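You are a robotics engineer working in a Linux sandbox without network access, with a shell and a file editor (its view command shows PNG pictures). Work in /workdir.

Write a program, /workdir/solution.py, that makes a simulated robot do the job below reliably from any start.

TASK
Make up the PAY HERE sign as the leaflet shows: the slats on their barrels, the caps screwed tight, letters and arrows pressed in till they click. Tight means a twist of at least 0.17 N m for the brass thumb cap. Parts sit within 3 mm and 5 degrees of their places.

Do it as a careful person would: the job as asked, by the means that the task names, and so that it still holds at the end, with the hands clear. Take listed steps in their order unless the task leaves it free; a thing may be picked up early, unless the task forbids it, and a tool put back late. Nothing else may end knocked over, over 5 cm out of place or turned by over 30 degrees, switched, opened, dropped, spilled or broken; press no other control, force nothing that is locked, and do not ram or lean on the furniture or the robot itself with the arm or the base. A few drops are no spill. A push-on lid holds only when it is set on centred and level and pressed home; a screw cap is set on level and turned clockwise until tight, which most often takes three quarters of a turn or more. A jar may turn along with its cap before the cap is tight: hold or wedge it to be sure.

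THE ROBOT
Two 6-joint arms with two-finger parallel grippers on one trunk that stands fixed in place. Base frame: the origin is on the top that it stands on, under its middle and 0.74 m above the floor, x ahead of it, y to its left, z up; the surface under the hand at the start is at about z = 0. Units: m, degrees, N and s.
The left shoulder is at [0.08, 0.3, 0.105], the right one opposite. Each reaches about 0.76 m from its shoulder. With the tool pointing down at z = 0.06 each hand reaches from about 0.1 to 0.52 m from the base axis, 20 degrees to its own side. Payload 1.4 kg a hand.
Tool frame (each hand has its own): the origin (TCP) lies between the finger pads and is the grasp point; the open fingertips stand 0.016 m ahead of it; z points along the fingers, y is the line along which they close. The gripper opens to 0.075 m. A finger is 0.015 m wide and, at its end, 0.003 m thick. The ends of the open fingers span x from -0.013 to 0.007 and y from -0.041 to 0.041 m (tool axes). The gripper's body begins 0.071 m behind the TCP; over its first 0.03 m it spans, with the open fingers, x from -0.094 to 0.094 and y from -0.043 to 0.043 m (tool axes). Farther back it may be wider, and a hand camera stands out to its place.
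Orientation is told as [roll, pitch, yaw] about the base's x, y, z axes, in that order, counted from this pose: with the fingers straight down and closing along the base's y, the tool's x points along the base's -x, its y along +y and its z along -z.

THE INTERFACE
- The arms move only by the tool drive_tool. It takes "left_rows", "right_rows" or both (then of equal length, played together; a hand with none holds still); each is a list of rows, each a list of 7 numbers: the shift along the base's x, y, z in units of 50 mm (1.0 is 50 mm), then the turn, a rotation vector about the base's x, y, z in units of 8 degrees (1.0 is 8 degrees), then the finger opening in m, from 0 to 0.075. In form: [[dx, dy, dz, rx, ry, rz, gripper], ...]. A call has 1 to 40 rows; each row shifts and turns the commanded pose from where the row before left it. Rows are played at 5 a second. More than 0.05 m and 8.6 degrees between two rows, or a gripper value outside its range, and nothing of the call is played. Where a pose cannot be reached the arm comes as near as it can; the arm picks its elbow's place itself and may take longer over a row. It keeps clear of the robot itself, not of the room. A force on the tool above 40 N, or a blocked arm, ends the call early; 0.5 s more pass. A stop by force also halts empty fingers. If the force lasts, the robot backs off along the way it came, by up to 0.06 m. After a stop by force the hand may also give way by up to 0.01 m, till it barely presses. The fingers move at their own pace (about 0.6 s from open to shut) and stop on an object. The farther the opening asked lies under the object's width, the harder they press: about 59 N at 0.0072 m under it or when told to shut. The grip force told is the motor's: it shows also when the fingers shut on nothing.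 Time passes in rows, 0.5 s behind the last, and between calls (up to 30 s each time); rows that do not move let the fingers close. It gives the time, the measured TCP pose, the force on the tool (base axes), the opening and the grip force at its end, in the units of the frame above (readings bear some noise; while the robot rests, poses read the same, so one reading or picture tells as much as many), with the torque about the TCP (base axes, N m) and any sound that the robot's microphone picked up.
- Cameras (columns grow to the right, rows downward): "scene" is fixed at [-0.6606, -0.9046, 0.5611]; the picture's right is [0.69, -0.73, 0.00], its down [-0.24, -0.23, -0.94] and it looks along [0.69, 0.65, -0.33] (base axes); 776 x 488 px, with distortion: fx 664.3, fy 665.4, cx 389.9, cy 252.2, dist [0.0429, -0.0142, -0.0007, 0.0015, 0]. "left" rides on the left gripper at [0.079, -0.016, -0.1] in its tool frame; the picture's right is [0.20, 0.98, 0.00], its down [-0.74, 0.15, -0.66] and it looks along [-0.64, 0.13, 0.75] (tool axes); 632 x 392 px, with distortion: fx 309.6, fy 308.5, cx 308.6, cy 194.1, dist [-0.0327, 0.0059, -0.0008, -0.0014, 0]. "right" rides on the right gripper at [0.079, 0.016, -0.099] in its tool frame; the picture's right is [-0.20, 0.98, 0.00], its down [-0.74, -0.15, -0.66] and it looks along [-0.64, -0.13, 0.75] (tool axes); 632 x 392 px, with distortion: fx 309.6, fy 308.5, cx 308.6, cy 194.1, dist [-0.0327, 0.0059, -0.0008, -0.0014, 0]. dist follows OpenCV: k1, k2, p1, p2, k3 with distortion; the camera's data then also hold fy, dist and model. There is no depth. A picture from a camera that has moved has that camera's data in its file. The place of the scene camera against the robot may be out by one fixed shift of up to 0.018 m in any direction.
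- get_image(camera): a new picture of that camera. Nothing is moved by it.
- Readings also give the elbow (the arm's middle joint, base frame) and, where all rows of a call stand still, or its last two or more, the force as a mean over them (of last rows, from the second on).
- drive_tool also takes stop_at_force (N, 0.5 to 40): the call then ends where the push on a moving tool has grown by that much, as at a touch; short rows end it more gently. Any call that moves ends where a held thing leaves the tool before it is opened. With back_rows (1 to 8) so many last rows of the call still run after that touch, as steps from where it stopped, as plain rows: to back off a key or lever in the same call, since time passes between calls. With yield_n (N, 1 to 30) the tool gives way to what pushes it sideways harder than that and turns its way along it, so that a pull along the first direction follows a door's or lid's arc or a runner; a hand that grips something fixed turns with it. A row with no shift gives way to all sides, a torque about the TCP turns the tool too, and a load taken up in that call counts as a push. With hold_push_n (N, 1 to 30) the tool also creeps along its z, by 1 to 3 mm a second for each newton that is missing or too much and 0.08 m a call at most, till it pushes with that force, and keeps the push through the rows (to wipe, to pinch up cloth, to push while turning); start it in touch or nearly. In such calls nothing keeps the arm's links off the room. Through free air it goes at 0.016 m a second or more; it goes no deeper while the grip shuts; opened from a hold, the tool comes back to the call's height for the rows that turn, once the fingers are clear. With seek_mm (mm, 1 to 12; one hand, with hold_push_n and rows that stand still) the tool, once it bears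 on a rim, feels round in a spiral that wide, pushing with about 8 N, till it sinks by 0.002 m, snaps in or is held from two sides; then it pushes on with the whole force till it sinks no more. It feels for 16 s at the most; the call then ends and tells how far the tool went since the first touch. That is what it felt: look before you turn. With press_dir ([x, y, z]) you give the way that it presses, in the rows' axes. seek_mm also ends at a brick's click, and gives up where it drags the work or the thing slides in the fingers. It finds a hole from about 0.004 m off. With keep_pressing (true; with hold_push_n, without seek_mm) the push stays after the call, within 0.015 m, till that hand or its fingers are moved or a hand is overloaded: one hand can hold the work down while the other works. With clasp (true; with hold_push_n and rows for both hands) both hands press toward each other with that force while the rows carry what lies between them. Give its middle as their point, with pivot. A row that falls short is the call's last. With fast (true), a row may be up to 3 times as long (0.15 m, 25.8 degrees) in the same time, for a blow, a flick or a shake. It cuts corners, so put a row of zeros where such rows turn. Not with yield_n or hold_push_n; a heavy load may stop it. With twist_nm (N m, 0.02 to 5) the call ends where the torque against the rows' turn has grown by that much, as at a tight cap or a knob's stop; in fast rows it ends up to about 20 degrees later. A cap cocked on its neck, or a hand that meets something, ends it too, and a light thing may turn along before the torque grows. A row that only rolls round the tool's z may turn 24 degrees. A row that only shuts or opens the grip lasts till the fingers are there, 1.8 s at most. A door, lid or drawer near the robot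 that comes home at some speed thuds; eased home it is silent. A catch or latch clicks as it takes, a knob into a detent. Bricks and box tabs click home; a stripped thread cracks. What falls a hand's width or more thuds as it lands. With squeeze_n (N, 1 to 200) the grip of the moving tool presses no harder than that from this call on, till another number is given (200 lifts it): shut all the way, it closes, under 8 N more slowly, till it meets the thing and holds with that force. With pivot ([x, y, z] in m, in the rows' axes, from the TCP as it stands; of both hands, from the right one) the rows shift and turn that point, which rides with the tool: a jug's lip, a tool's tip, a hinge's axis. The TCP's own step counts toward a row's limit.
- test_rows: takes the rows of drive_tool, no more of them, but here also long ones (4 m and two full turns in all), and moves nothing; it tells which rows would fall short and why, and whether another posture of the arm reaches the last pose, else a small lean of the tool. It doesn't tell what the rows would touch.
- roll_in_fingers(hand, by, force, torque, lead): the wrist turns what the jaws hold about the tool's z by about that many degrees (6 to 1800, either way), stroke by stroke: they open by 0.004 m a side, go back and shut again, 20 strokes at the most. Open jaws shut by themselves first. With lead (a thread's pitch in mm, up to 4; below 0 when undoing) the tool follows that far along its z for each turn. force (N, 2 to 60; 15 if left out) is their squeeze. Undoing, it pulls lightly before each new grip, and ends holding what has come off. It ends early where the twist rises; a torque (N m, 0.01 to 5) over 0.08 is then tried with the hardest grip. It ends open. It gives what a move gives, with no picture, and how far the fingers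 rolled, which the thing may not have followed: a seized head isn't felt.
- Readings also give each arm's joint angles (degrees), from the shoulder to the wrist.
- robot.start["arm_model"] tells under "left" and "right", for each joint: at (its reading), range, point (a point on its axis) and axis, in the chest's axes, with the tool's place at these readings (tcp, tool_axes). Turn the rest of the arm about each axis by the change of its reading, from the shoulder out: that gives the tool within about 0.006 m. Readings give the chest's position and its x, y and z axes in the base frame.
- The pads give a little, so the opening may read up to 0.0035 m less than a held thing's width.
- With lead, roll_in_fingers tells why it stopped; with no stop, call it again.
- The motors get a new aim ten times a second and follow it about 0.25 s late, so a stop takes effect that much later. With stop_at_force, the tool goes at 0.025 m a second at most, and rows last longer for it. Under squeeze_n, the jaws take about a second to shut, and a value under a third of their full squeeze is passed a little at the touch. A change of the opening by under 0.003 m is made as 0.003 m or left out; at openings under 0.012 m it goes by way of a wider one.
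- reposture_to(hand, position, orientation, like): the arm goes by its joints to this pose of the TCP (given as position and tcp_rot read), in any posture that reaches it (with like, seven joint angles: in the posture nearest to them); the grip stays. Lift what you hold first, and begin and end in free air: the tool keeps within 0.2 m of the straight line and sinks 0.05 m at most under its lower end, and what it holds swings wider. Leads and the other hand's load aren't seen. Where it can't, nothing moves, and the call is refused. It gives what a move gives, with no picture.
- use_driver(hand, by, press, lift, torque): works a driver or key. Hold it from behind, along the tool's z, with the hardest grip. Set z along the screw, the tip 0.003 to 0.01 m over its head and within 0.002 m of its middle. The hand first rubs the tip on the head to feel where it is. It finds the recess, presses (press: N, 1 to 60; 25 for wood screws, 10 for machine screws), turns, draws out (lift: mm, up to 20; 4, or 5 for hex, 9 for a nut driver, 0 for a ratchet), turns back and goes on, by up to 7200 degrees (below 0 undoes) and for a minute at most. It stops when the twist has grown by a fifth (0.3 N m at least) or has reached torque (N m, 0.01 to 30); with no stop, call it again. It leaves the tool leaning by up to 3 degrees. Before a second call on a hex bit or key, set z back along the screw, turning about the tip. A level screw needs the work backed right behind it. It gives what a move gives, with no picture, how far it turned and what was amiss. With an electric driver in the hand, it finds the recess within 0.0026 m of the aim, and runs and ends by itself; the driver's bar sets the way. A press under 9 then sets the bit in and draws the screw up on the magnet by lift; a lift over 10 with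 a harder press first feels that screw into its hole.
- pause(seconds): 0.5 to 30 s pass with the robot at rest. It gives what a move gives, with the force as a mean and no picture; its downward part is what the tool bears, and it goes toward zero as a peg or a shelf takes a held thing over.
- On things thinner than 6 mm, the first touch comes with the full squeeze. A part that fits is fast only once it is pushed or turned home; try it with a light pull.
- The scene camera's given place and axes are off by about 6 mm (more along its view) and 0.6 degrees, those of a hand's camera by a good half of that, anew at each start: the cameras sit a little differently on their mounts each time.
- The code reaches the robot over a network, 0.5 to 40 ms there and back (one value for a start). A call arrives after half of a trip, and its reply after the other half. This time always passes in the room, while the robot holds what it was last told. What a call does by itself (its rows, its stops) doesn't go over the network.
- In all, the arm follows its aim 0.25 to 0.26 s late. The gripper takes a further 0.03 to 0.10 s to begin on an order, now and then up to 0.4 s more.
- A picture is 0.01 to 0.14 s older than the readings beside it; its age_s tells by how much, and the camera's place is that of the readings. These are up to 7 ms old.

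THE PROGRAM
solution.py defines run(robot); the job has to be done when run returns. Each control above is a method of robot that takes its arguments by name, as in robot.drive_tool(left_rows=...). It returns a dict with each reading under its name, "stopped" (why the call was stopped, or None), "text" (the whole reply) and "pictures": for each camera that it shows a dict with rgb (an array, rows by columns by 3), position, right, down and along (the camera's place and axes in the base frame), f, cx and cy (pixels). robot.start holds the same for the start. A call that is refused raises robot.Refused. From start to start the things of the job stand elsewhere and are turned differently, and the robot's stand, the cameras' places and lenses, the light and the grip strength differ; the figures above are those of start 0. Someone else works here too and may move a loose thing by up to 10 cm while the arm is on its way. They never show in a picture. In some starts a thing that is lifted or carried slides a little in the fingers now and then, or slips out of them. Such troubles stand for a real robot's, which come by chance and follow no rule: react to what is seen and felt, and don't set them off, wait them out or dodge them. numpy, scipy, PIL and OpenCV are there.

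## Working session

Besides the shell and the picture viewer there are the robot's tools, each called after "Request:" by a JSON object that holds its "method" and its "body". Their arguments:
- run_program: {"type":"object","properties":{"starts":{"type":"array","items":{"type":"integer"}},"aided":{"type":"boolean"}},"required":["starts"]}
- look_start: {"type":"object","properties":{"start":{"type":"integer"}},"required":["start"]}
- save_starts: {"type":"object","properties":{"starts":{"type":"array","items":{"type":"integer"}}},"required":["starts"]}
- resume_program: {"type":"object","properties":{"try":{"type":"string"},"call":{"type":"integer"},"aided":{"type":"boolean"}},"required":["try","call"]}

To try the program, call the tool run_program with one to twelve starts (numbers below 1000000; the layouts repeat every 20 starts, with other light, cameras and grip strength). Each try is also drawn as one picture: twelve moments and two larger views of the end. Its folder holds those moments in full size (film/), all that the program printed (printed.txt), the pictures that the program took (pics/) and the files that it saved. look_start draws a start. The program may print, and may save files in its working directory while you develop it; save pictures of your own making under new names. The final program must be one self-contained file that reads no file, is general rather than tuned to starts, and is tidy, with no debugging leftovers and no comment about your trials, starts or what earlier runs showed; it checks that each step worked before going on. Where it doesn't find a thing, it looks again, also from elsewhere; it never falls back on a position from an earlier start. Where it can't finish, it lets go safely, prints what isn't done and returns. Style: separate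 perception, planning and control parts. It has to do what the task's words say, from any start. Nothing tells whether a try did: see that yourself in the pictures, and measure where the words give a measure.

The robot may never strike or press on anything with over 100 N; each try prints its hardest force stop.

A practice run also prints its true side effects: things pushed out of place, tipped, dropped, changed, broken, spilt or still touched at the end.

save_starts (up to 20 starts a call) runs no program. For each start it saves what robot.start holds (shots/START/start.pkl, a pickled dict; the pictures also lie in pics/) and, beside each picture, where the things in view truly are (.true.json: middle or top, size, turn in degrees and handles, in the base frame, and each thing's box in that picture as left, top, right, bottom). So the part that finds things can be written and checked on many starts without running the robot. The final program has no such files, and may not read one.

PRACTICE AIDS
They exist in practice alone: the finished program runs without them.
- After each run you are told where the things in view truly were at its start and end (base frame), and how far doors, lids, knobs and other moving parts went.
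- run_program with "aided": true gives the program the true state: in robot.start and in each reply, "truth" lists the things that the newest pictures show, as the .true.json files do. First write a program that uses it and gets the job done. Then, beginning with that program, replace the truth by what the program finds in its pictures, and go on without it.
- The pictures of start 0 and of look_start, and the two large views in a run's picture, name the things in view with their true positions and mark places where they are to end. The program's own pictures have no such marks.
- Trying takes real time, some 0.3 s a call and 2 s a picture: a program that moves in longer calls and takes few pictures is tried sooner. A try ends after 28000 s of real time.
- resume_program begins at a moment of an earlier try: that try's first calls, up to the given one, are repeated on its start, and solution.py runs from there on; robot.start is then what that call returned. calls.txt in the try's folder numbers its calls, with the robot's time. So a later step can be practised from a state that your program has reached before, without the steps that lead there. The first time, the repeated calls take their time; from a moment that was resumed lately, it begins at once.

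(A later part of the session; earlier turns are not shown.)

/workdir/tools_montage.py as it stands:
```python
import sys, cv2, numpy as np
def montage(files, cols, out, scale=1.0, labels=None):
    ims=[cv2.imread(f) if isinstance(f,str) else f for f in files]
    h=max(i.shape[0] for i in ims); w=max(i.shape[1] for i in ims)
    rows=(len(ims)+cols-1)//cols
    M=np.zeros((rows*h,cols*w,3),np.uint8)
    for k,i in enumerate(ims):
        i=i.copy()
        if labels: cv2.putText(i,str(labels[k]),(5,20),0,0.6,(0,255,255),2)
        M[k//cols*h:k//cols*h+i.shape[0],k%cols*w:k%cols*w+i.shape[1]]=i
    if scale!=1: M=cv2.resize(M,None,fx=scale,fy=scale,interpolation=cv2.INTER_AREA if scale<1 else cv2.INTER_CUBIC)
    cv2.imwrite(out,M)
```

View /workdir/tmp/sc0.png

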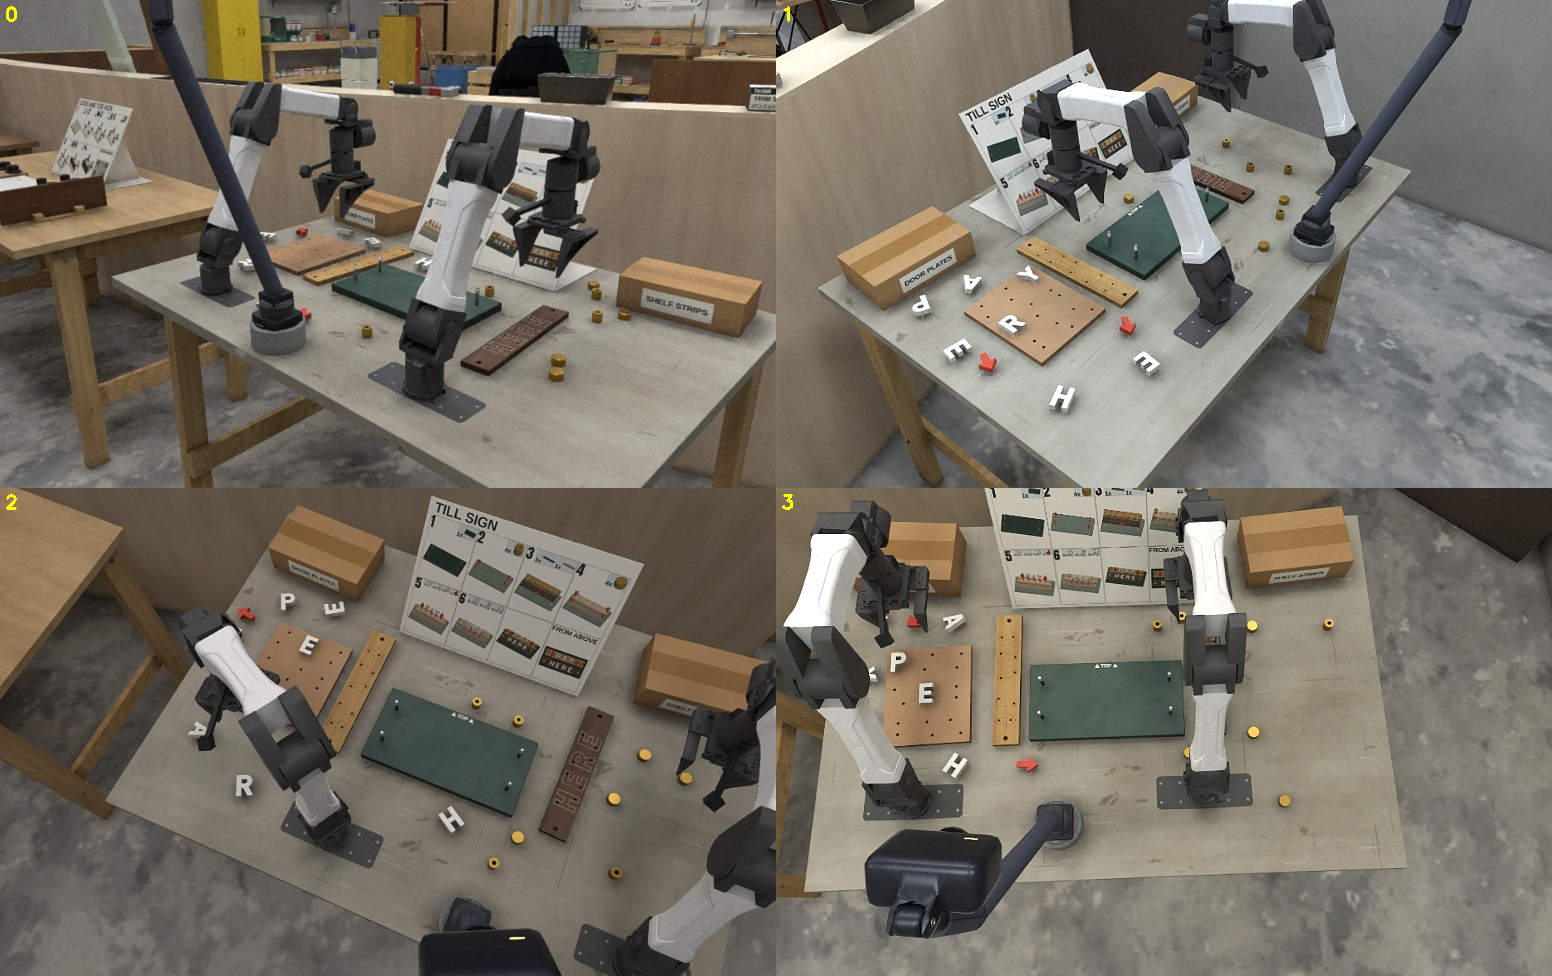

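View /workdir/tmp/sc1.png

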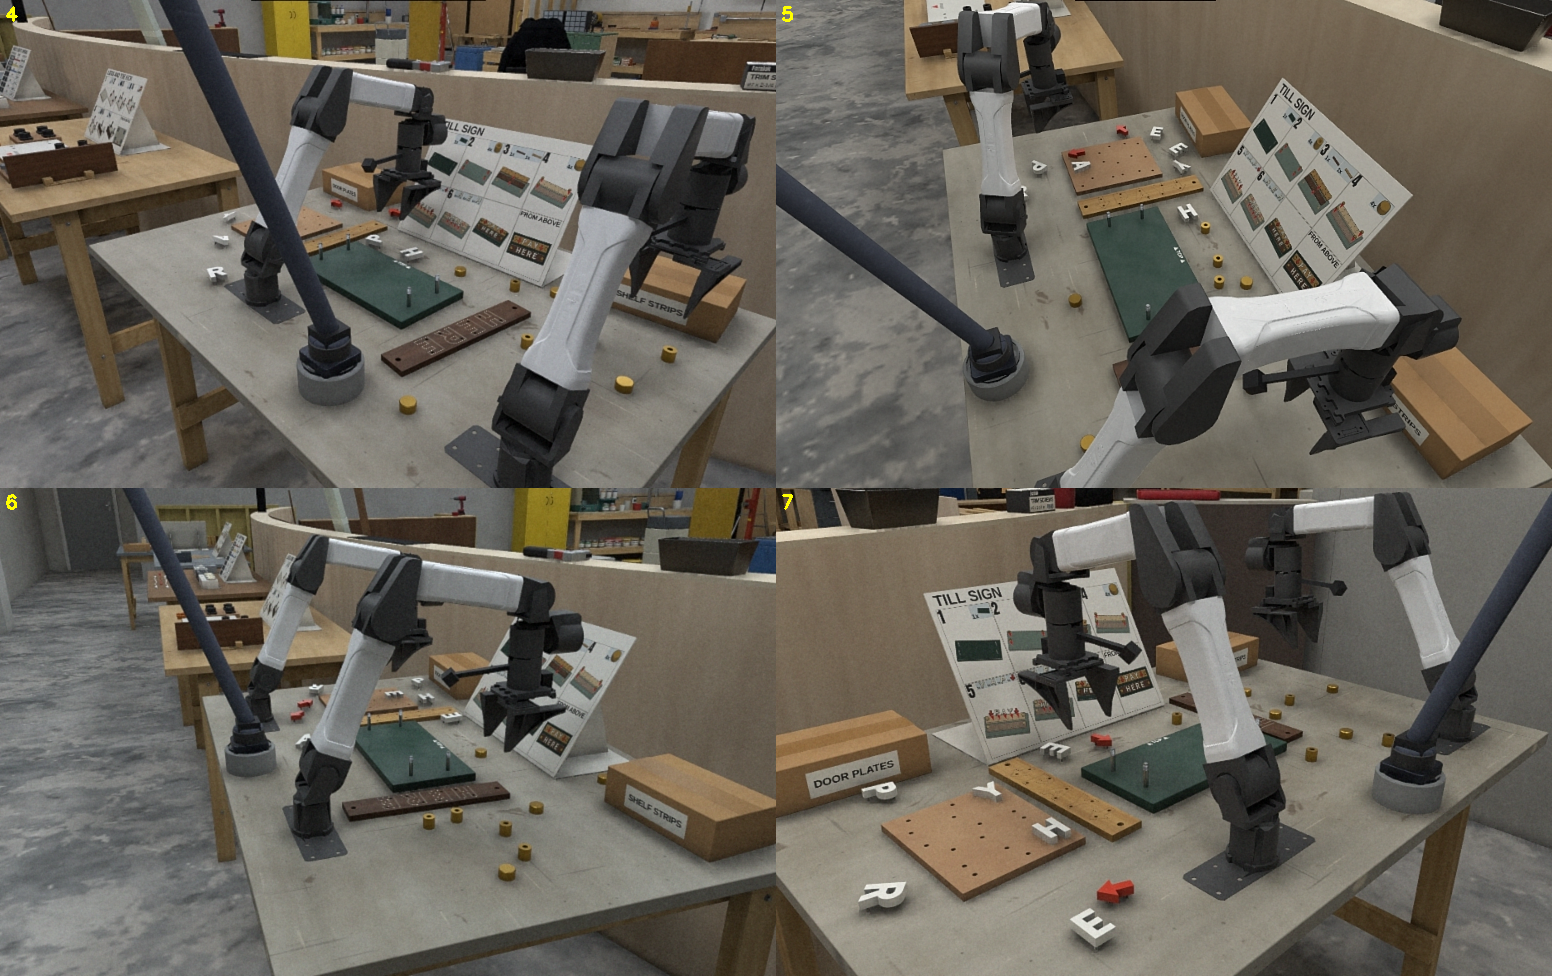

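View /workdir/tmp/sc2.png

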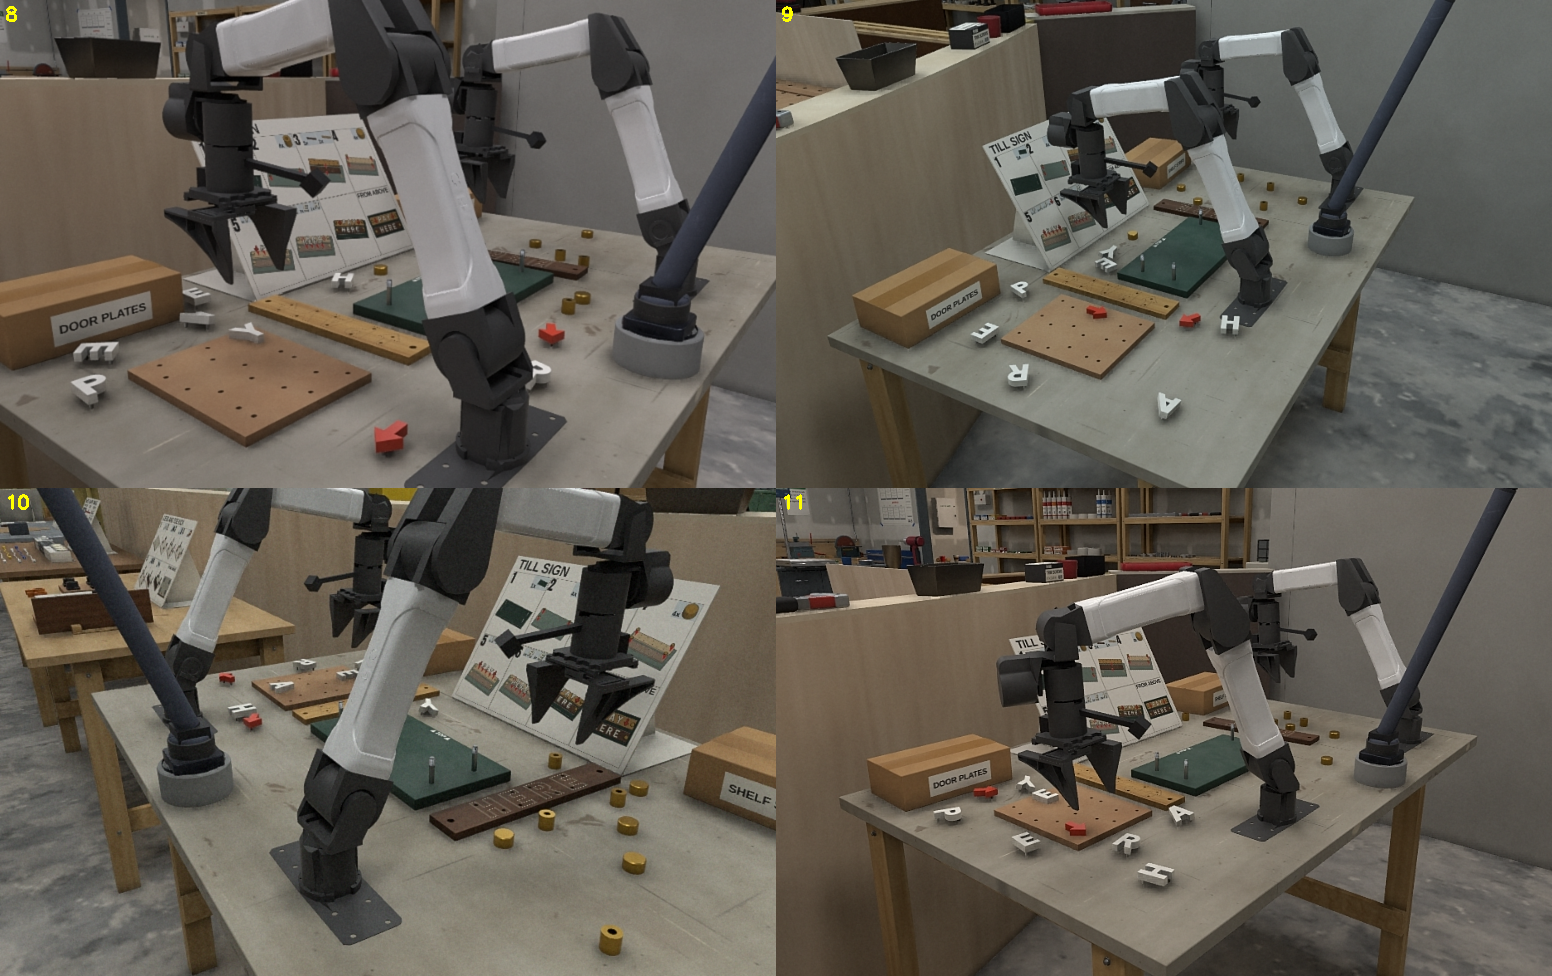

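View /workdir/tmp/sc3.png

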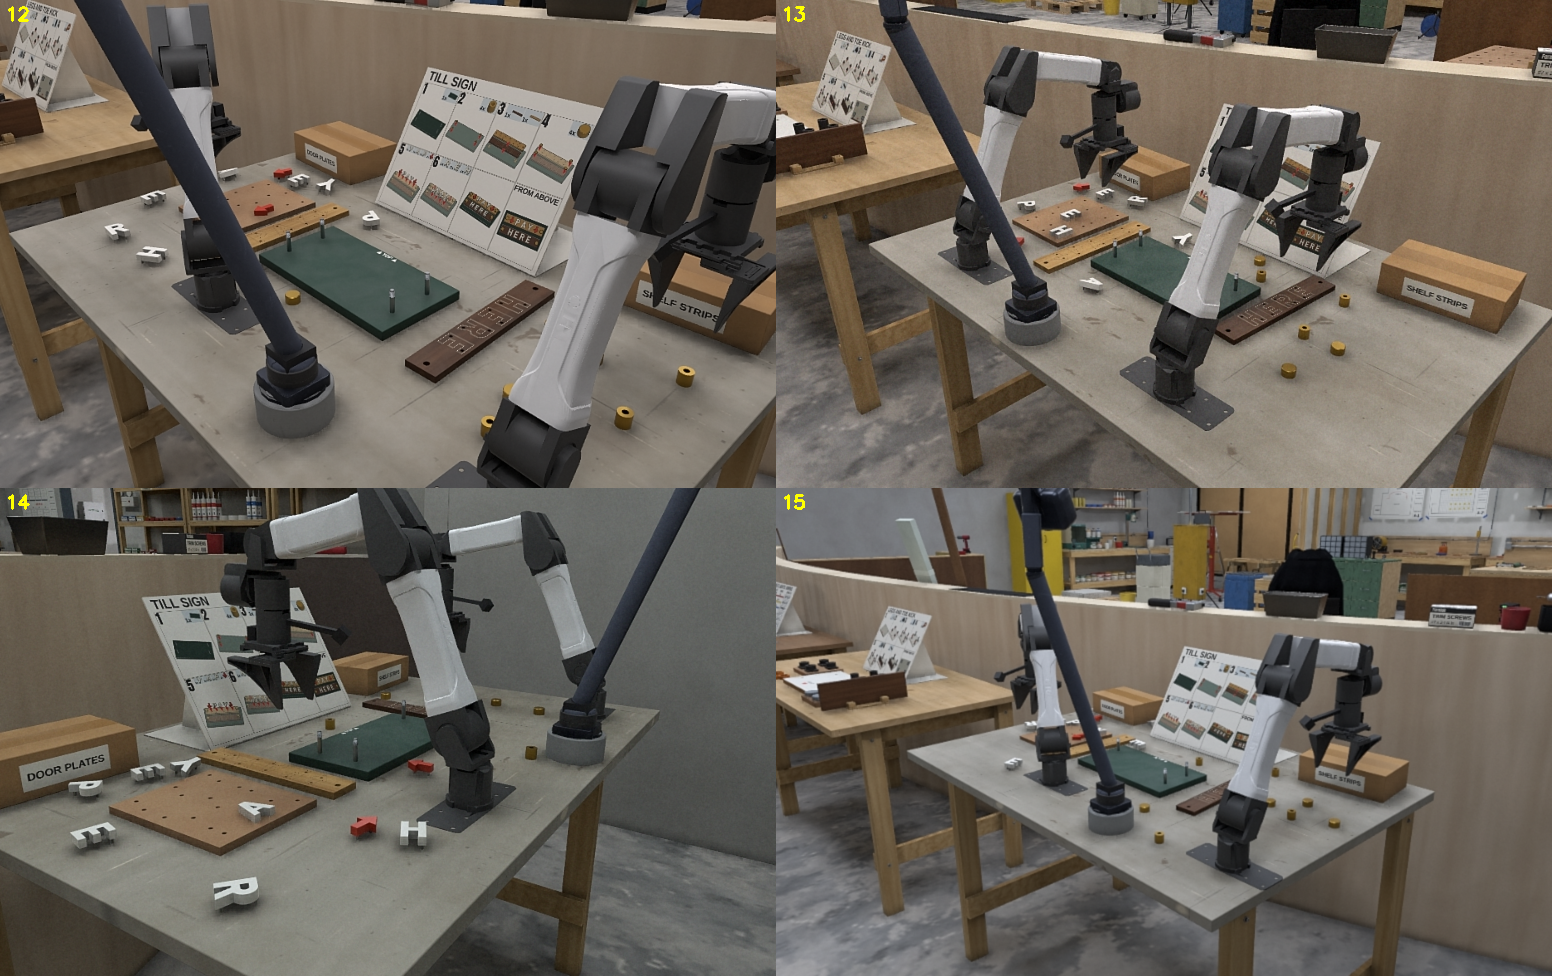

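```bash
cd /workdir; python3 -c "
import json
for i in range(20):
    t=json.load(open(f'shots/{i}/pics/000_scene.true.json'))['things']
    print('---',i,len(t))
    s=''
    for o in sorted(t,key=lambda o:o['name']):
        n=o['name'].replace('-shaped letter','').replace('brass ','').replace('thumb ','').replace(' slat','').replace('red ','')
        c=o['centre']
        if n in('barrel','cap'): s+=f'{n[0]}({c[0]*1000:.0f},{c[1]*1000:.0f}' +(f' t{o[\"tilt\"]}' if o['tilt'] else '')+') '
        else: s+=f'{n.upper()}({c[0]*1000:.0f},{c[1]*1000:.0f},{c[2]*1000:.0f} y{o[\"yaw\"]:.0f}'+(f' t{o[\"tilt\"]}' if o['tilt'] else '')+') '
    print(s)
"; python3 -c "
import json
S={}
for i in range(20):
    for o in json.load(open(f'/workdir/shots/{i}/pics/000_scene.true.json'))['things']: S.setdefault(o['name'],set()).add(tuple(o['size']))
print(S)"
```

```text
--- 0 16
b(587,-324) b(485,-378) b(129,-99) b(446,-152) c(633,-293) c(283,-411) c(238,-433) c(535,-410) E(338,495,10 y-153) H(470,53,10 y-80) OAK(377,172,6 y-4) R(178,351,10 y178) ARROW(429,457,10 y159) ARROW(88,39,10 y-44) WALNUT(312,-312,6 y4) Y(512,379,9 y-151 t16) 
--- 1 16
A(504,557,9 y38 t15) b(113,-59) b(277,-190) b(193,-240) b(394,-251) c(460,-142) c(136,-119) c(444,111) c(85,64) H(146,652,10 y-157) OAK(366,385,6 y2) P(534,661,10 y67) ARROW(313,678,10 y-111) ARROW(167,448,10 y-124) WALNUT(362,-76,6 y1) Y(420,466,14 y-90) 
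--- 2 16
A(145,641,9 y-175 t15) b(438,135) b(432,40) b(128,-12) b(203,-229) c(463,-223) c(346,-190) c(445,-310) c(195,-38) E(420,526,14 y-90) H(175,93,10 y148) OAK(369,386,6 y0) P(507,623,10 y-63) R(76,501,10 y-62) ARROW(440,697,10 y170) WALNUT(376,-108,6 y-3) 
--- 3 16
A(460,234,9 y-160 t15) b(424,-597) b(436,-215) b(454,-270) c(181,-411) c(428,-427) c(32,-464) c(141,-273) E(475,404,10 y139) H(131,215,10 y58) OAK(323,115,6 y0) P(363,346,14 y-88) ARROW(127,66,10 y-5) ARROW(464,320,10 y-140) WALNUT(330,-326,6 y0) Y(334,418,9 y-160 t16) 
--- 4 16
A(124,589,9 y171 t15) b(440,-314) b(452,-12) b(390,-209) b(302,-142) c(47,-117) c(317,-301) c(424,107) c(493,-81) H(399,230,10 y-102) OAK(328,423,6 y0) P(392,341,10 y15) ARROW(481,615,10 y-179) ARROW(554,448,10 y-172) WALNUT(241,-49,6 y174) Y(207,720,9 y-45 t16) 
--- 5 16
A(270,526,14 y-90) b(478,215) b(463,112) b(397,-173) b(441,57) c(159,112) c(116,-176) c(520,-181) c(494,39) H(458,273,10 y4) OAK(380,376,6 y0) P(162,564,10 y-142) ARROW(414,659,10 y-155) ARROW(270,586,14 y-90) WALNUT(339,-78,6 y1) Y(505,449,9 y-150 t16) 
--- 6 16
A(131,82,9 y-25 t15) b(245,-358) b(297,-353) b(344,-499) b(353,-422) c(626,-301) c(442,-367) c(294,-536) c(466,-101) H(494,283,10 y-2) OAK(380,176,6 y0) P(534,434,10 y5) ARROW(145,257,10 y-52) ARROW(186,346,10 y112) WALNUT(275,-274,6 y178) Y(335,450,9 y81 t16) 
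--- 7 16
b(370,-220) b(121,-170) b(458,32) b(180,-15) c(344,-134) c(193,-149) c(470,-198) c(354,-359) E(488,299,10 y108) H(270,466,14 y-90) OAK(364,384,6 y-179) P(541,578,10 y170) ARROW(468,212,10 y-78) ARROW(115,489,10 y159) WALNUT(399,-65,6 y-1) Y(420,466,14 y-90) 
--- 8 16
A(534,284,9 y95 t15) b(280,-354) b(228,-339) b(153,-95) c(155,-153) c(310,-564) c(361,-415) c(494,-69) E(536,433,10 y135) H(491,34,10 y34) OAK(380,176,6 y0) P(448,483,10 y-95) ARROW(124,29,10 y-153) ARROW(136,362,10 y-178) WALNUT(355,-271,6 y3) Y(425,287,14 y-92) 
--- 9 16
A(49,685,9 y16 t15) b(252,-267) b(354,-293) b(217,-131) c(142,-219) c(472,-150) c(386,-84) c(428,178) E(440,668,10 y-1) H(56,429,10 y21) OAK(330,426,6 y0) P(484,511,10 y-107) ARROW(295,516,14 y-90) ARROW(130,451,10 y150) WALNUT(320,-21,6 y1) Y(421,286,9 y4 t16) 
--- 10 16
A(270,326,14 y-90) b(490,-213) b(350,-338) b(241,-533) b(475,-344) c(431,-397) c(527,-336) c(278,-339) c(369,-456) H(156,247,10 y89) OAK(387,180,6 y1) P(501,393,10 y-65) ARROW(196,461,10 y-161) ARROW(153,187,10 y-34) WALNUT(380,-276,6 y0) Y(461,89,9 y150 t16) 
--- 11 16
A(185,421,9 y-109 t15) b(313,-258) b(382,-293) b(429,-235) b(587,-105) c(204,-213) c(381,-217) c(322,-204) c(128,-23) H(75,612,10 y101) OAK(380,376,6 y0) P(492,684,10 y155) ARROW(532,576,10 y-44) ARROW(270,586,14 y-90) WALNUT(369,-129,6 y5) Y(515,496,9 y48 t16) 
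--- 12 16
A(354,760,9 y-111 t15) b(148,-194) b(414,-308) b(459,-151) b(283,-295) c(149,217) c(368,-201) c(221,-172) c(388,-118) H(44,500,10 y34) OAK(276,433,6 y1) P(427,347,10 y157) ARROW(290,517,14 y-89) ARROW(442,670,10 y-102) WALNUT(316,-47,6 y-176) Y(475,543,9 y112 t16) 
--- 13 16
A(172,36,9 y-178 t15) b(486,-352) b(448,-179) b(447,-72) b(337,-359) c(505,-132) c(227,-403) c(340,-427) E(503,379,10 y-90) H(270,266,14 y-90) OAK(297,178,6 y0) P(306,456,10 y-120) ARROW(167,301,10 y84) ARROW(487,460,10 y-119) WALNUT(376,-271,6 y-4) Y(456,51,9 y88 t16) 
--- 14 16
A(270,526,14 y-90) b(61,53) b(384,-296) b(363,-179) b(470,112) c(526,-179) c(272,-275) c(396,-228) c(159,-255) H(62,456,10 y31) OAK(380,376,6 y0) P(535,602,10 y135) ARROW(124,472,10 y-8) ARROW(182,236,10 y97) WALNUT(370,-91,6 y-4) Y(498,447,9 y3 t16) 
--- 15 16
A(587,481,9 y-107 t15) b(421,131) b(24,-130) b(507,-64) b(319,-252) c(107,8) c(407,-234) c(356,-339) c(343,-174) H(360,713,10 y7) OAK(279,437,6 y-3) P(370,636,14 y-90) ARROW(295,516,14 y-90) ARROW(468,646,10 y-89) WALNUT(315,-53,6 y5) Y(370,516,14 y-90) 
--- 16 16
A(324,472,9 y-38 t15) b(428,-163) b(461,-502) b(456,-65) b(406,-256) c(492,-154) c(361,-407) c(418,-409) c(284,-504) H(121,15,10 y24) OAK(387,171,6 y-1) P(488,413,10 y-7) ARROW(496,74,10 y-4) ARROW(593,201,10 y-157) WALNUT(324,-332,6 y-4) Y(162,476,9 y73 t16) 
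--- 17 16
A(154,460,9 y-30 t15) b(442,37) b(335,-189) b(240,-231) b(473,-140) c(296,-238) c(269,-323) c(428,-233) c(177,46) E(452,249,10 y64) H(260,452,14 y-88) OAK(380,376,6 y0) P(406,578,14 y-88) ARROW(536,589,10 y22) ARROW(296,683,10 y-17) WALNUT(336,-76,6 y-2) 
--- 18 16
A(597,421,9 y92 t15) b(441,170) b(531,-174) b(251,-308) b(406,-223) c(490,-121) c(166,-160) c(451,95) E(434,523,14 y-89) H(153,498,10 y-140) OAK(380,376,6 y0) P(522,579,10 y-59) ARROW(360,462,14 y-89) ARROW(181,282,10 y-153) WALNUT(332,-60,6 y0) Y(248,672,9 y-64 t16) 
--- 19 16
A(157,173,9 y-168 t15) b(439,-30) b(365,-451) b(171,-320) b(544,-383) c(220,-526) c(153,-243) c(424,-359) c(618,-293) H(128,378,10 y-7) OAK(380,176,6 y0) P(525,293,10 y74) ARROW(198,376,10 y3) ARROW(188,305,10 y-87) WALNUT(356,-279,6 y0) Y(285,452,9 y109 t16) 
{'brass barrel': {(0.02, 0.02, 0.02)}, 'oak slat': {(0.3, 0.056, 0.012)}, 'walnut slat': {(0.3, 0.056, 0.012)}, 'brass thumb cap': {(0.025, 0.025, 0.014)}, 'red arrow': {(0.034, 0.044, 0.02)}, 'y-shaped letter': {(0.037, 0.044, 0.02)}, 'h-shaped letter': {(0.032, 0.044, 0.02)}, 'e-shaped letter': {(0.028, 0.044, 0.02)}, 'r-shaped letter': {(0.033, 0.044, 0.02)}, 'p-shaped letter': {(0.032, 0.044, 0.02)}, 'a-shaped letter': {(0.038, 0.044, 0.02)}}
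```

```bash
cd /workdir; cat > solution.py <<'E'
import numpy as np, time, os, pickle
from scipy.spatial.transform import Rotation as Rot
R0=np.diag([-1.,1,-1])
def rot(rpy): return Rot.from_euler('xyz',rpy,degrees=True).as_matrix()@R0
def run(robot):
    print(os.getcwd(), os.listdir('.'), os.path.exists('/workdir/tools_montage.py'), os.cpu_count())
    print([a for a in dir(robot) if not a.startswith('__')])
    s=robot.start
    print(s.get('truth'))
    st={'r':s}
    def go(h,p,rpy,g=0.075):
        r=st['r']
        p0=np.array(r[h+'_position']); Ra=rot(r[h+'_tcp_rot'])
        d=np.array(p)-p0; w=Rot.from_matrix(rot(rpy)@Ra.T).as_rotvec(degrees=True)
        n=int(max(1,np.ceil(np.linalg.norm(d)/0.03),np.ceil(np.linalg.norm(w)/6)))
        rows=[list(d/n/0.05)+list(w/n/8)+[g]]*n
        t=time.time()
        r=robot.drive_tool(**{h+'_rows':rows}); st['r']=r
        print('GO',h,p,rpy,time.time()-t,list(r.keys()),list(r.get('pictures',{}).keys())); print(r['text'])
    def pic(h):
        t=time.time(); r=robot.get_image(camera=h); print('PIC',time.time()-t, r['text'], list(r.keys()))
    go('left',[0.36,0.2,0.22],[0,-20,-20]); pic('left')
    go('left',[0.42,0.08,0.2],[0,-25,-20]); pic('left')
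    go('left',[0.47,0.0,0.16],[0,-25,-25]); pic('left')
    go('left',[0.47,0.05,0.16],[0,-25,0]); pic('left')
    go('left',[0.3,0.1,0.2],[0,30,0]); pic('left')
    go('left',[0.3,0.2,0.1],[0,30,0]); pic('left')
    go('left',[0.3,0.3,0.2],[0,30,0],0.0); pic('left')
    go('right',[0.47,-0.15,0.14],[0,-25,0]); pic('right')
    go('right',[0.45,-0.15,0.22],[0,-25,0]); pic('right')
    go('right',[0.3,-0.3,0.15],[0,30,0]); pic('right')
    go('right',[0.3,-0.1,0.1],[0,0,0]); pic('right')
    pic('scene')
E
```

```text
(no output)
```

Request:
{"method": "run_program", "body": {"starts": [0], "aided": true}}

```text
start 0: the program ran to its end; ended at 16 s after 23 calls; force stops 0; side effects: none; picture: runs/003_start0/film.png
truly, at the start (base frame, m): brass barrel middle [0.587, -0.324, 0.01], turned 155.0 degrees; brass barrel middle [0.485, -0.378, 0.01], turned -89.0 degrees; brass barrel middle [0.129, -0.099, 0.01], turned -27.0 degrees; brass barrel middle [0.446, -0.152, 0.01], turned -164.0 degrees; oak slat middle [0.377, 0.172, 0.006], turned -4.0 degrees; walnut slat middle [0.312, -0.312, 0.006], turned 4.0 degrees; brass thumb cap middle [0.633, -0.293, 0.007], turned 58.0 degrees; brass thumb cap middle [0.283, -0.411, 0.007], turned 156.0 degrees; brass thumb cap middle [0.238, -0.433, 0.007], turned 83.0 degrees; brass thumb cap middle [0.535, -0.41, 0.007], turned 57.0 degrees; red arrow middle [0.429, 0.457, 0.01], turned 159.0 degrees; y-shaped letter middle [0.512, 0.379, 0.009], turned -151.0 degrees; red arrow middle [0.088, 0.039, 0.01], turned -44.0 degrees; h-shaped letter middle [0.47, 0.053, 0.01], turned -80.0 degrees; e-shaped letter middle [0.338, 0.495, 0.01], turned -153.0 degrees; r-shaped letter middle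 [0.178, 0.351, 0.01], turned 178.0 degrees
truly, at the end (base frame, m): brass barrel middle [0.587, -0.324, 0.01], turned 155.0 degrees; brass barrel middle [0.485, -0.378, 0.01], turned -89.0 degrees; brass barrel middle [0.129, -0.099, 0.01], turned -27.0 degrees; brass barrel middle [0.446, -0.152, 0.01], turned -164.0 degrees; oak slat middle [0.377, 0.172, 0.006], turned -4.0 degrees; walnut slat middle [0.312, -0.312, 0.006], turned 4.0 degrees; brass thumb cap middle [0.633, -0.293, 0.007], turned 58.0 degrees; brass thumb cap middle [0.283, -0.411, 0.007], turned 156.0 degrees; brass thumb cap middle [0.238, -0.433, 0.007], turned 83.0 degrees; brass thumb cap middle [0.535, -0.41, 0.007], turned 57.0 degrees; red arrow middle [0.429, 0.457, 0.01], turned 159.0 degrees; y-shaped letter middle [0.512, 0.379, 0.009], turned -151.0 degrees; red arrow middle [0.088, 0.039, 0.01], turned -44.0 degrees; h-shaped letter middle [0.47, 0.053, 0.01], turned -80.0 degrees; e-shaped letter middle [0.338, 0.495, 0.01], turned -153.0 degrees; r-shaped letter middle [0.178, 0.351, 0.01], turned 178.0 degrees
 angles', 'right_elbow', 'right hand out of reach, approached as far as the arm can', "right joints allow a turn about the tool's z of", 'chest position', 'chest axes', 'truth', 'pictures'] []
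t: 13.8
left_position: [0.4021, 0.1037, 0.1458]
left_tcp_rot: [-0.5, -4.6, 0.2]
left_ft_force: [-0.4, -0.3, -0.8]
left_moment: [0.02, -0.02, 0.01]
left_width: 0.0
left_grasp_force: 40.3
left_joint angles: [27.6, 35.2, 0.0, 53.0, 87.6, 91.7, 27.7]
left_elbow: [0.2119, 0.22, 0.321]
right_position: [0.4215, -0.1807, 0.2018]
right_tcp_rot: [-0.5, -14.1, -0.4]
right_ft_force: [0.5, 0.3, 0.7]
right_moment: [0.02, 0.0, -0.01]
right_width: 0.075
right_grasp_force: 0.0
right_joint angles: [18.3, 26.2, 0.0, 53.2, 87.4, 94.9, 18.2]
right_elbow: [0.19, -0.2571, 0.342]
right hand out of reach, approached as far as the arm can: row 3 (row 3: joint 4 at its end (1 is at the shoulder); short by 0.02 m and 5.0 degrees)
right joints allow a turn about the tool's z of: [100.0, -140.0]
chest position: [-0.0001, -0.0, 0.105]
chest axes: [[1.0, 0.0, 0.0], [0.0, 1.0, 0.0], [0.0, 0.0, 1.0]]
PIC 1.382915735244751 taken ['stopped', 'text', 'taken', 'truth', 'pictures']
GO right [0.3, -0.1, 0.1] [0, 0, 0] 1.6260614395141602 ['stopped', 'text', 't', 'left_position', 'left_tcp_rot', 'left_ft_force', 'left_moment', 'left_width', 'left_grasp_force', 'left_joint angles', 'left_elbow', 'right_position', 'right_tcp_rot', 'right_ft_force', 'right_moment', 'right_width', 'right_grasp_force', 'right_joint angles', 'right_elbow', "right joints allow a turn about the tool's z of", 'chest position', 'chest axes', 'truth', 'pictures'] []
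t: 15.6
left_position: [0.4022, 0.1037, 0.1459]
left_tcp_rot: [-0.5, -4.6, 0.2]
left_ft_force: [-0.6, -0.4, 0.4]
left_moment: [-0.04, -0.03, -0.02]
left_width: 0.0
left_grasp_force: 40.2
left_joint angles: [27.6, 35.2, 0.0, 53.0, 87.6, 91.7, 27.7]
left_elbow: [0.2119, 0.22, 0.321]
right_position: [0.3003, -0.0996, 0.1044]
right_tcp_rot: [0.2, 0.1, 0.3]
right_ft_force: [1.1, 1.5, 0.7]
right_moment: [-0.04, 0.01, 0.02]
right_width: 0.075
right_grasp_force: 0.1
right_joint angles: [35.1, 16.7, 0.0, 90.1, 73.2, 89.8, 34.9]
right_elbow: [0.1382, -0.245, 0.358]
right joints allow a turn about the tool's z of: [80.0, -160.0]
chest position: [-0.0001, -0.0, 0.105]
chest axes: [[1.0, 0.0, 0.0], [0.0, 1.0, 0.0], [0.0, 0.0, 1.0]]
PIC 1.3696949481964111 taken ['stopped', 'text', 'taken', 'truth', 'pictures']
PIC 2.076059103012085 taken ['stopped', 'text', 'taken', 'truth', 'pictures']
```

```bash
cd /workdir; ls -R runs/003_start0 | head -60; cat runs/003_start0/calls.txt | cut -c1-200; head -c 600 runs/003_start0/printed.txt; grep -E "^GO|^left_pos|^left_tcp|left_joint|out of reach" runs/003_start0/printed.txt | cut -c1-170 | head -40
```

```text
runs/003_start0:
calls.txt
film
film.png
pics
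printed.txt
solution.py

runs/003_start0/film:
00_0s.png
01_0s.png
02_6s.png
03_6s.png
04_6s.png
05_11s.png
06_11s.png
07_16s.png
08_16s.png
09_16s.png
10_16s.png
11_16s.png

runs/003_start0/pics:
000_left.json
000_left.png
000_right.json
000_right.png
000_scene.json
000_scene.png
002_left.json
002_left.png
004_left.json
004_left.png
006_left.json
006_left.png
009_left.json
009_left.png
011_left.json
011_left.png
013_left.json
013_left.png
015_left.json
015_left.png
018_right.json
018_right.png
020_right.json
020_right.png
022_right.json
022_right.png
024_right.json
024_right.png
025_scene.json
025_scene.png
1 1.6 s drive_tool
2 1.6 s get_image
3 3.2 s drive_tool
4 3.2 s get_image
5 4.5 s drive_tool
6 4.6 s get_image
7 6.2 s drive_tool
8 6.3 s get_image
9 7.2 s drive_tool
10 7.2 s get_image
11 8.4 s drive_tool
12 8.4 s get_image
13 9.7 s drive_tool
14 9.7 s get_image
15 11.5 s drive_tool
16 11.5 s get_image
17 12.7 s drive_tool
18 12.7 s get_image
19 13.8 s drive_tool
20 13.9 s get_image
21 15.6 s drive_tool
22 15.7 s get_image
23 15.7 s get_image
/workdir/runs/003_start0 ['.link', 'solution.py', 'printed.txt', 'pics'] True 2
['Refused', '_answer', '_n', 'start']
[{'name': 'brass barrel', 'centre': [0.587, -0.324, 0.01], 'size': [0.02, 0.02, 0.02], 'yaw': 155.0, 'tilt': 0, 'foot_top_z': [0.0, 0.02]}, {'name': 'brass barrel', 'centre': [0.485, -0.378, 0.01], 'size': [0.02, 0.02, 0.02], 'yaw': -89.0, 'tilt': 0, 'foot_top_z': [0.0, 0.02]}, {'name': 'brass barrel', 'centre': [0.129, -0.099, 0.01], 'size': [0.02, 0.02, 0.02], 'yaw': -27.0, 'tilt': 0, 'foot_top_z': [0.0, 0.02]}, {'name': 'brass barrel', 'centre': [0.446, -0.152, 0.01], 'size'GO left [0.36, 0.2, 0.22] [0, -20, -20] 1.7450981140136719 ['stopped', 'text', 't', 'left_position', 'left_tcp_rot', 'left_ft_force', 'left_moment',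 'left_width', 'left_g
left_position: [0.3608, 0.1993, 0.2176]
left_tcp_rot: [-0.2, -19.7, -19.9]
left_joint angles: [18.3, 4.8, 0.0, 78.0, 77.5, 89.2, -1.5]
GO left [0.42, 0.08, 0.2] [0, -25, -20] 1.4831337928771973 ['stopped', 'text', 't', 'left_position', 'left_tcp_rot', 'left_ft_force', 'left_moment', 'left_width', 'left_g
left_position: [0.4183, 0.0804, 0.2029]
left_tcp_rot: [0.3, -25.1, -20.4]
left_joint angles: [32.5, 23.4, 0.0, 59.0, 73.1, 95.4, 11.0]
GO left [0.47, 0.0, 0.16] [0, -25, -25] 1.5007600784301758 ['stopped', 'text', 't', 'left_position', 'left_tcp_rot', 'left_ft_force', 'left_moment', 'left_width', 'left_g
left_position: [0.4687, 0.0014, 0.1598]
left_tcp_rot: [0.1, -25.1, -24.6]
left_joint angles: [36.9, 52.5, 0.0, 20.1, 82.8, 95.3, 11.1]
GO left [0.47, 0.05, 0.16] [0, -25, 0] 1.4738945960998535 ['stopped', 'text', 't', 'left_position', 'left_tcp_rot', 'left_ft_force', 'left_moment', 'left_width', 'left_gr
left_position: [0.4724, 0.0472, 0.157]
left_tcp_rot: [-0.3, -24.8, -0.3]
left_joint angles: [33.3, 42.3, 0.0, 39.4, 77.0, 102.9, 30.5]
GO left [0.3, 0.1, 0.2] [0, 30, 0] 0.8673501014709473 ['stopped', 'text', 't', 'left_position', 'left_tcp_rot', 'left_ft_force', 'left_moment', 'left_width', 'left_grasp_
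left_position: [0.4439, 0.0577, 0.1626]
left_tcp_rot: [0.0, -17.3, -0.4]
left_joint angles: [32.8, 43.5, 0.0, 34.5, 87.3, 99.2, 31.2]
left hand out of reach, approached as far as the arm can: row 2 (row 2: joint 4 at its end (1 is at the shoulder); short by 0.009 m and 3.0 degrees)
GO left [0.3, 0.2, 0.1] [0, 30, 0] 1.1415438652038574 ['stopped', 'text', 't', 'left_position', 'left_tcp_rot', 'left_ft_force', 'left_moment', 'left_width', 'left_grasp_
left_position: [0.4078, 0.0941, 0.1445]
left_tcp_rot: [-0.4, -5.9, 0.1]
left_joint angles: [28.7, 36.8, 0.0, 50.5, 87.4, 92.5, 28.6]
left hand out of reach, approached as far as the arm can: row 3 (row 3: joint 4 at its end (1 is at the shoulder); short by 0.024 m and 6.0 degrees)
GO left [0.3, 0.3, 0.2] [0, 30, 0] 1.3361735343933105 ['stopped', 'text', 't', 'left_position', 'left_tcp_rot', 'left_ft_force', 'left_moment', 'left_width', 'left_grasp_
left_position: [0.4021, 0.1038, 0.1457]
left_tcp_rot: [-0.5, -4.6, 0.2]
left_joint angles: [27.6, 35.2, 0.0, 53.0, 87.6, 91.7, 27.7]
left hand out of reach, approached as far as the arm can: row 1 (row 1: joint 4 at its end (1 is at the shoulder); short by 0.019 m and 3.0 degrees)
GO right [0.47, -0.15, 0.14] [0, -25, 0] 1.6504523754119873 ['stopped', 'text', 't', 'left_position', 'left_tcp_rot', 'left_ft_force', 'left_moment', 'left_width', 'left_
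left_position: [0.4021, 0.1038, 0.1458]
left_tcp_rot: [-0.5, -4.6, 0.2]
left_joint angles: [27.6, 35.2, 0.0, 53.0, 87.6, 91.7, 27.7]
GO right [0.45, -0.15, 0.22] [0, -25, 0] 1.1830761432647705 ['stopped', 'text', 't', 'left_position', 'left_tcp_rot', 'left_ft_force', 'left_moment', 'left_width', 'left_
left_position: [0.4021, 0.1038, 0.1458]
left_tcp_rot: [-0.5, -4.6, 0.2]
left_joint angles: [27.6, 35.2, 0.0, 53.0, 87.6, 91.7, 27.7]
GO right [0.3, -0.3, 0.15] [0, 30, 0] 1.1834022998809814 ['stopped', 'text', 't', 'left_position', 'left_tcp_rot', 'left_ft_force', 'left_moment', 'left_width', 'left_gra
```

```bash
cd /workdir; python3 -c "
from tools_montage import *
import glob
f=sorted(glob.glob('runs/003_start0/pics/*.png')); print(f)
f=[x for x in f if '000_' not in x and 'scene' not in x]
montage(f[:6],2,'tmp/a.png',labels=[x[-13:] for x in f[:6]],scale=1.2)
montage(f[6:],2,'tmp/b.png',labels=[x[-13:] for x in f[6:]],scale=1.2)
"
```

```text
['runs/003_start0/pics/000_left.png', 'runs/003_start0/pics/000_right.png', 'runs/003_start0/pics/000_scene.png', 'runs/003_start0/pics/002_left.png', 'runs/003_start0/pics/004_left.png', 'runs/003_start0/pics/006_left.png', 'runs/003_start0/pics/009_left.png', 'runs/003_start0/pics/011_left.png', 'runs/003_start0/pics/013_left.png', 'runs/003_start0/pics/015_left.png', 'runs/003_start0/pics/018_right.png', 'runs/003_start0/pics/020_right.png', 'runs/003_start0/pics/022_right.png', 'runs/003_start0/pics/024_right.png', 'runs/003_start0/pics/025_scene.png']
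```

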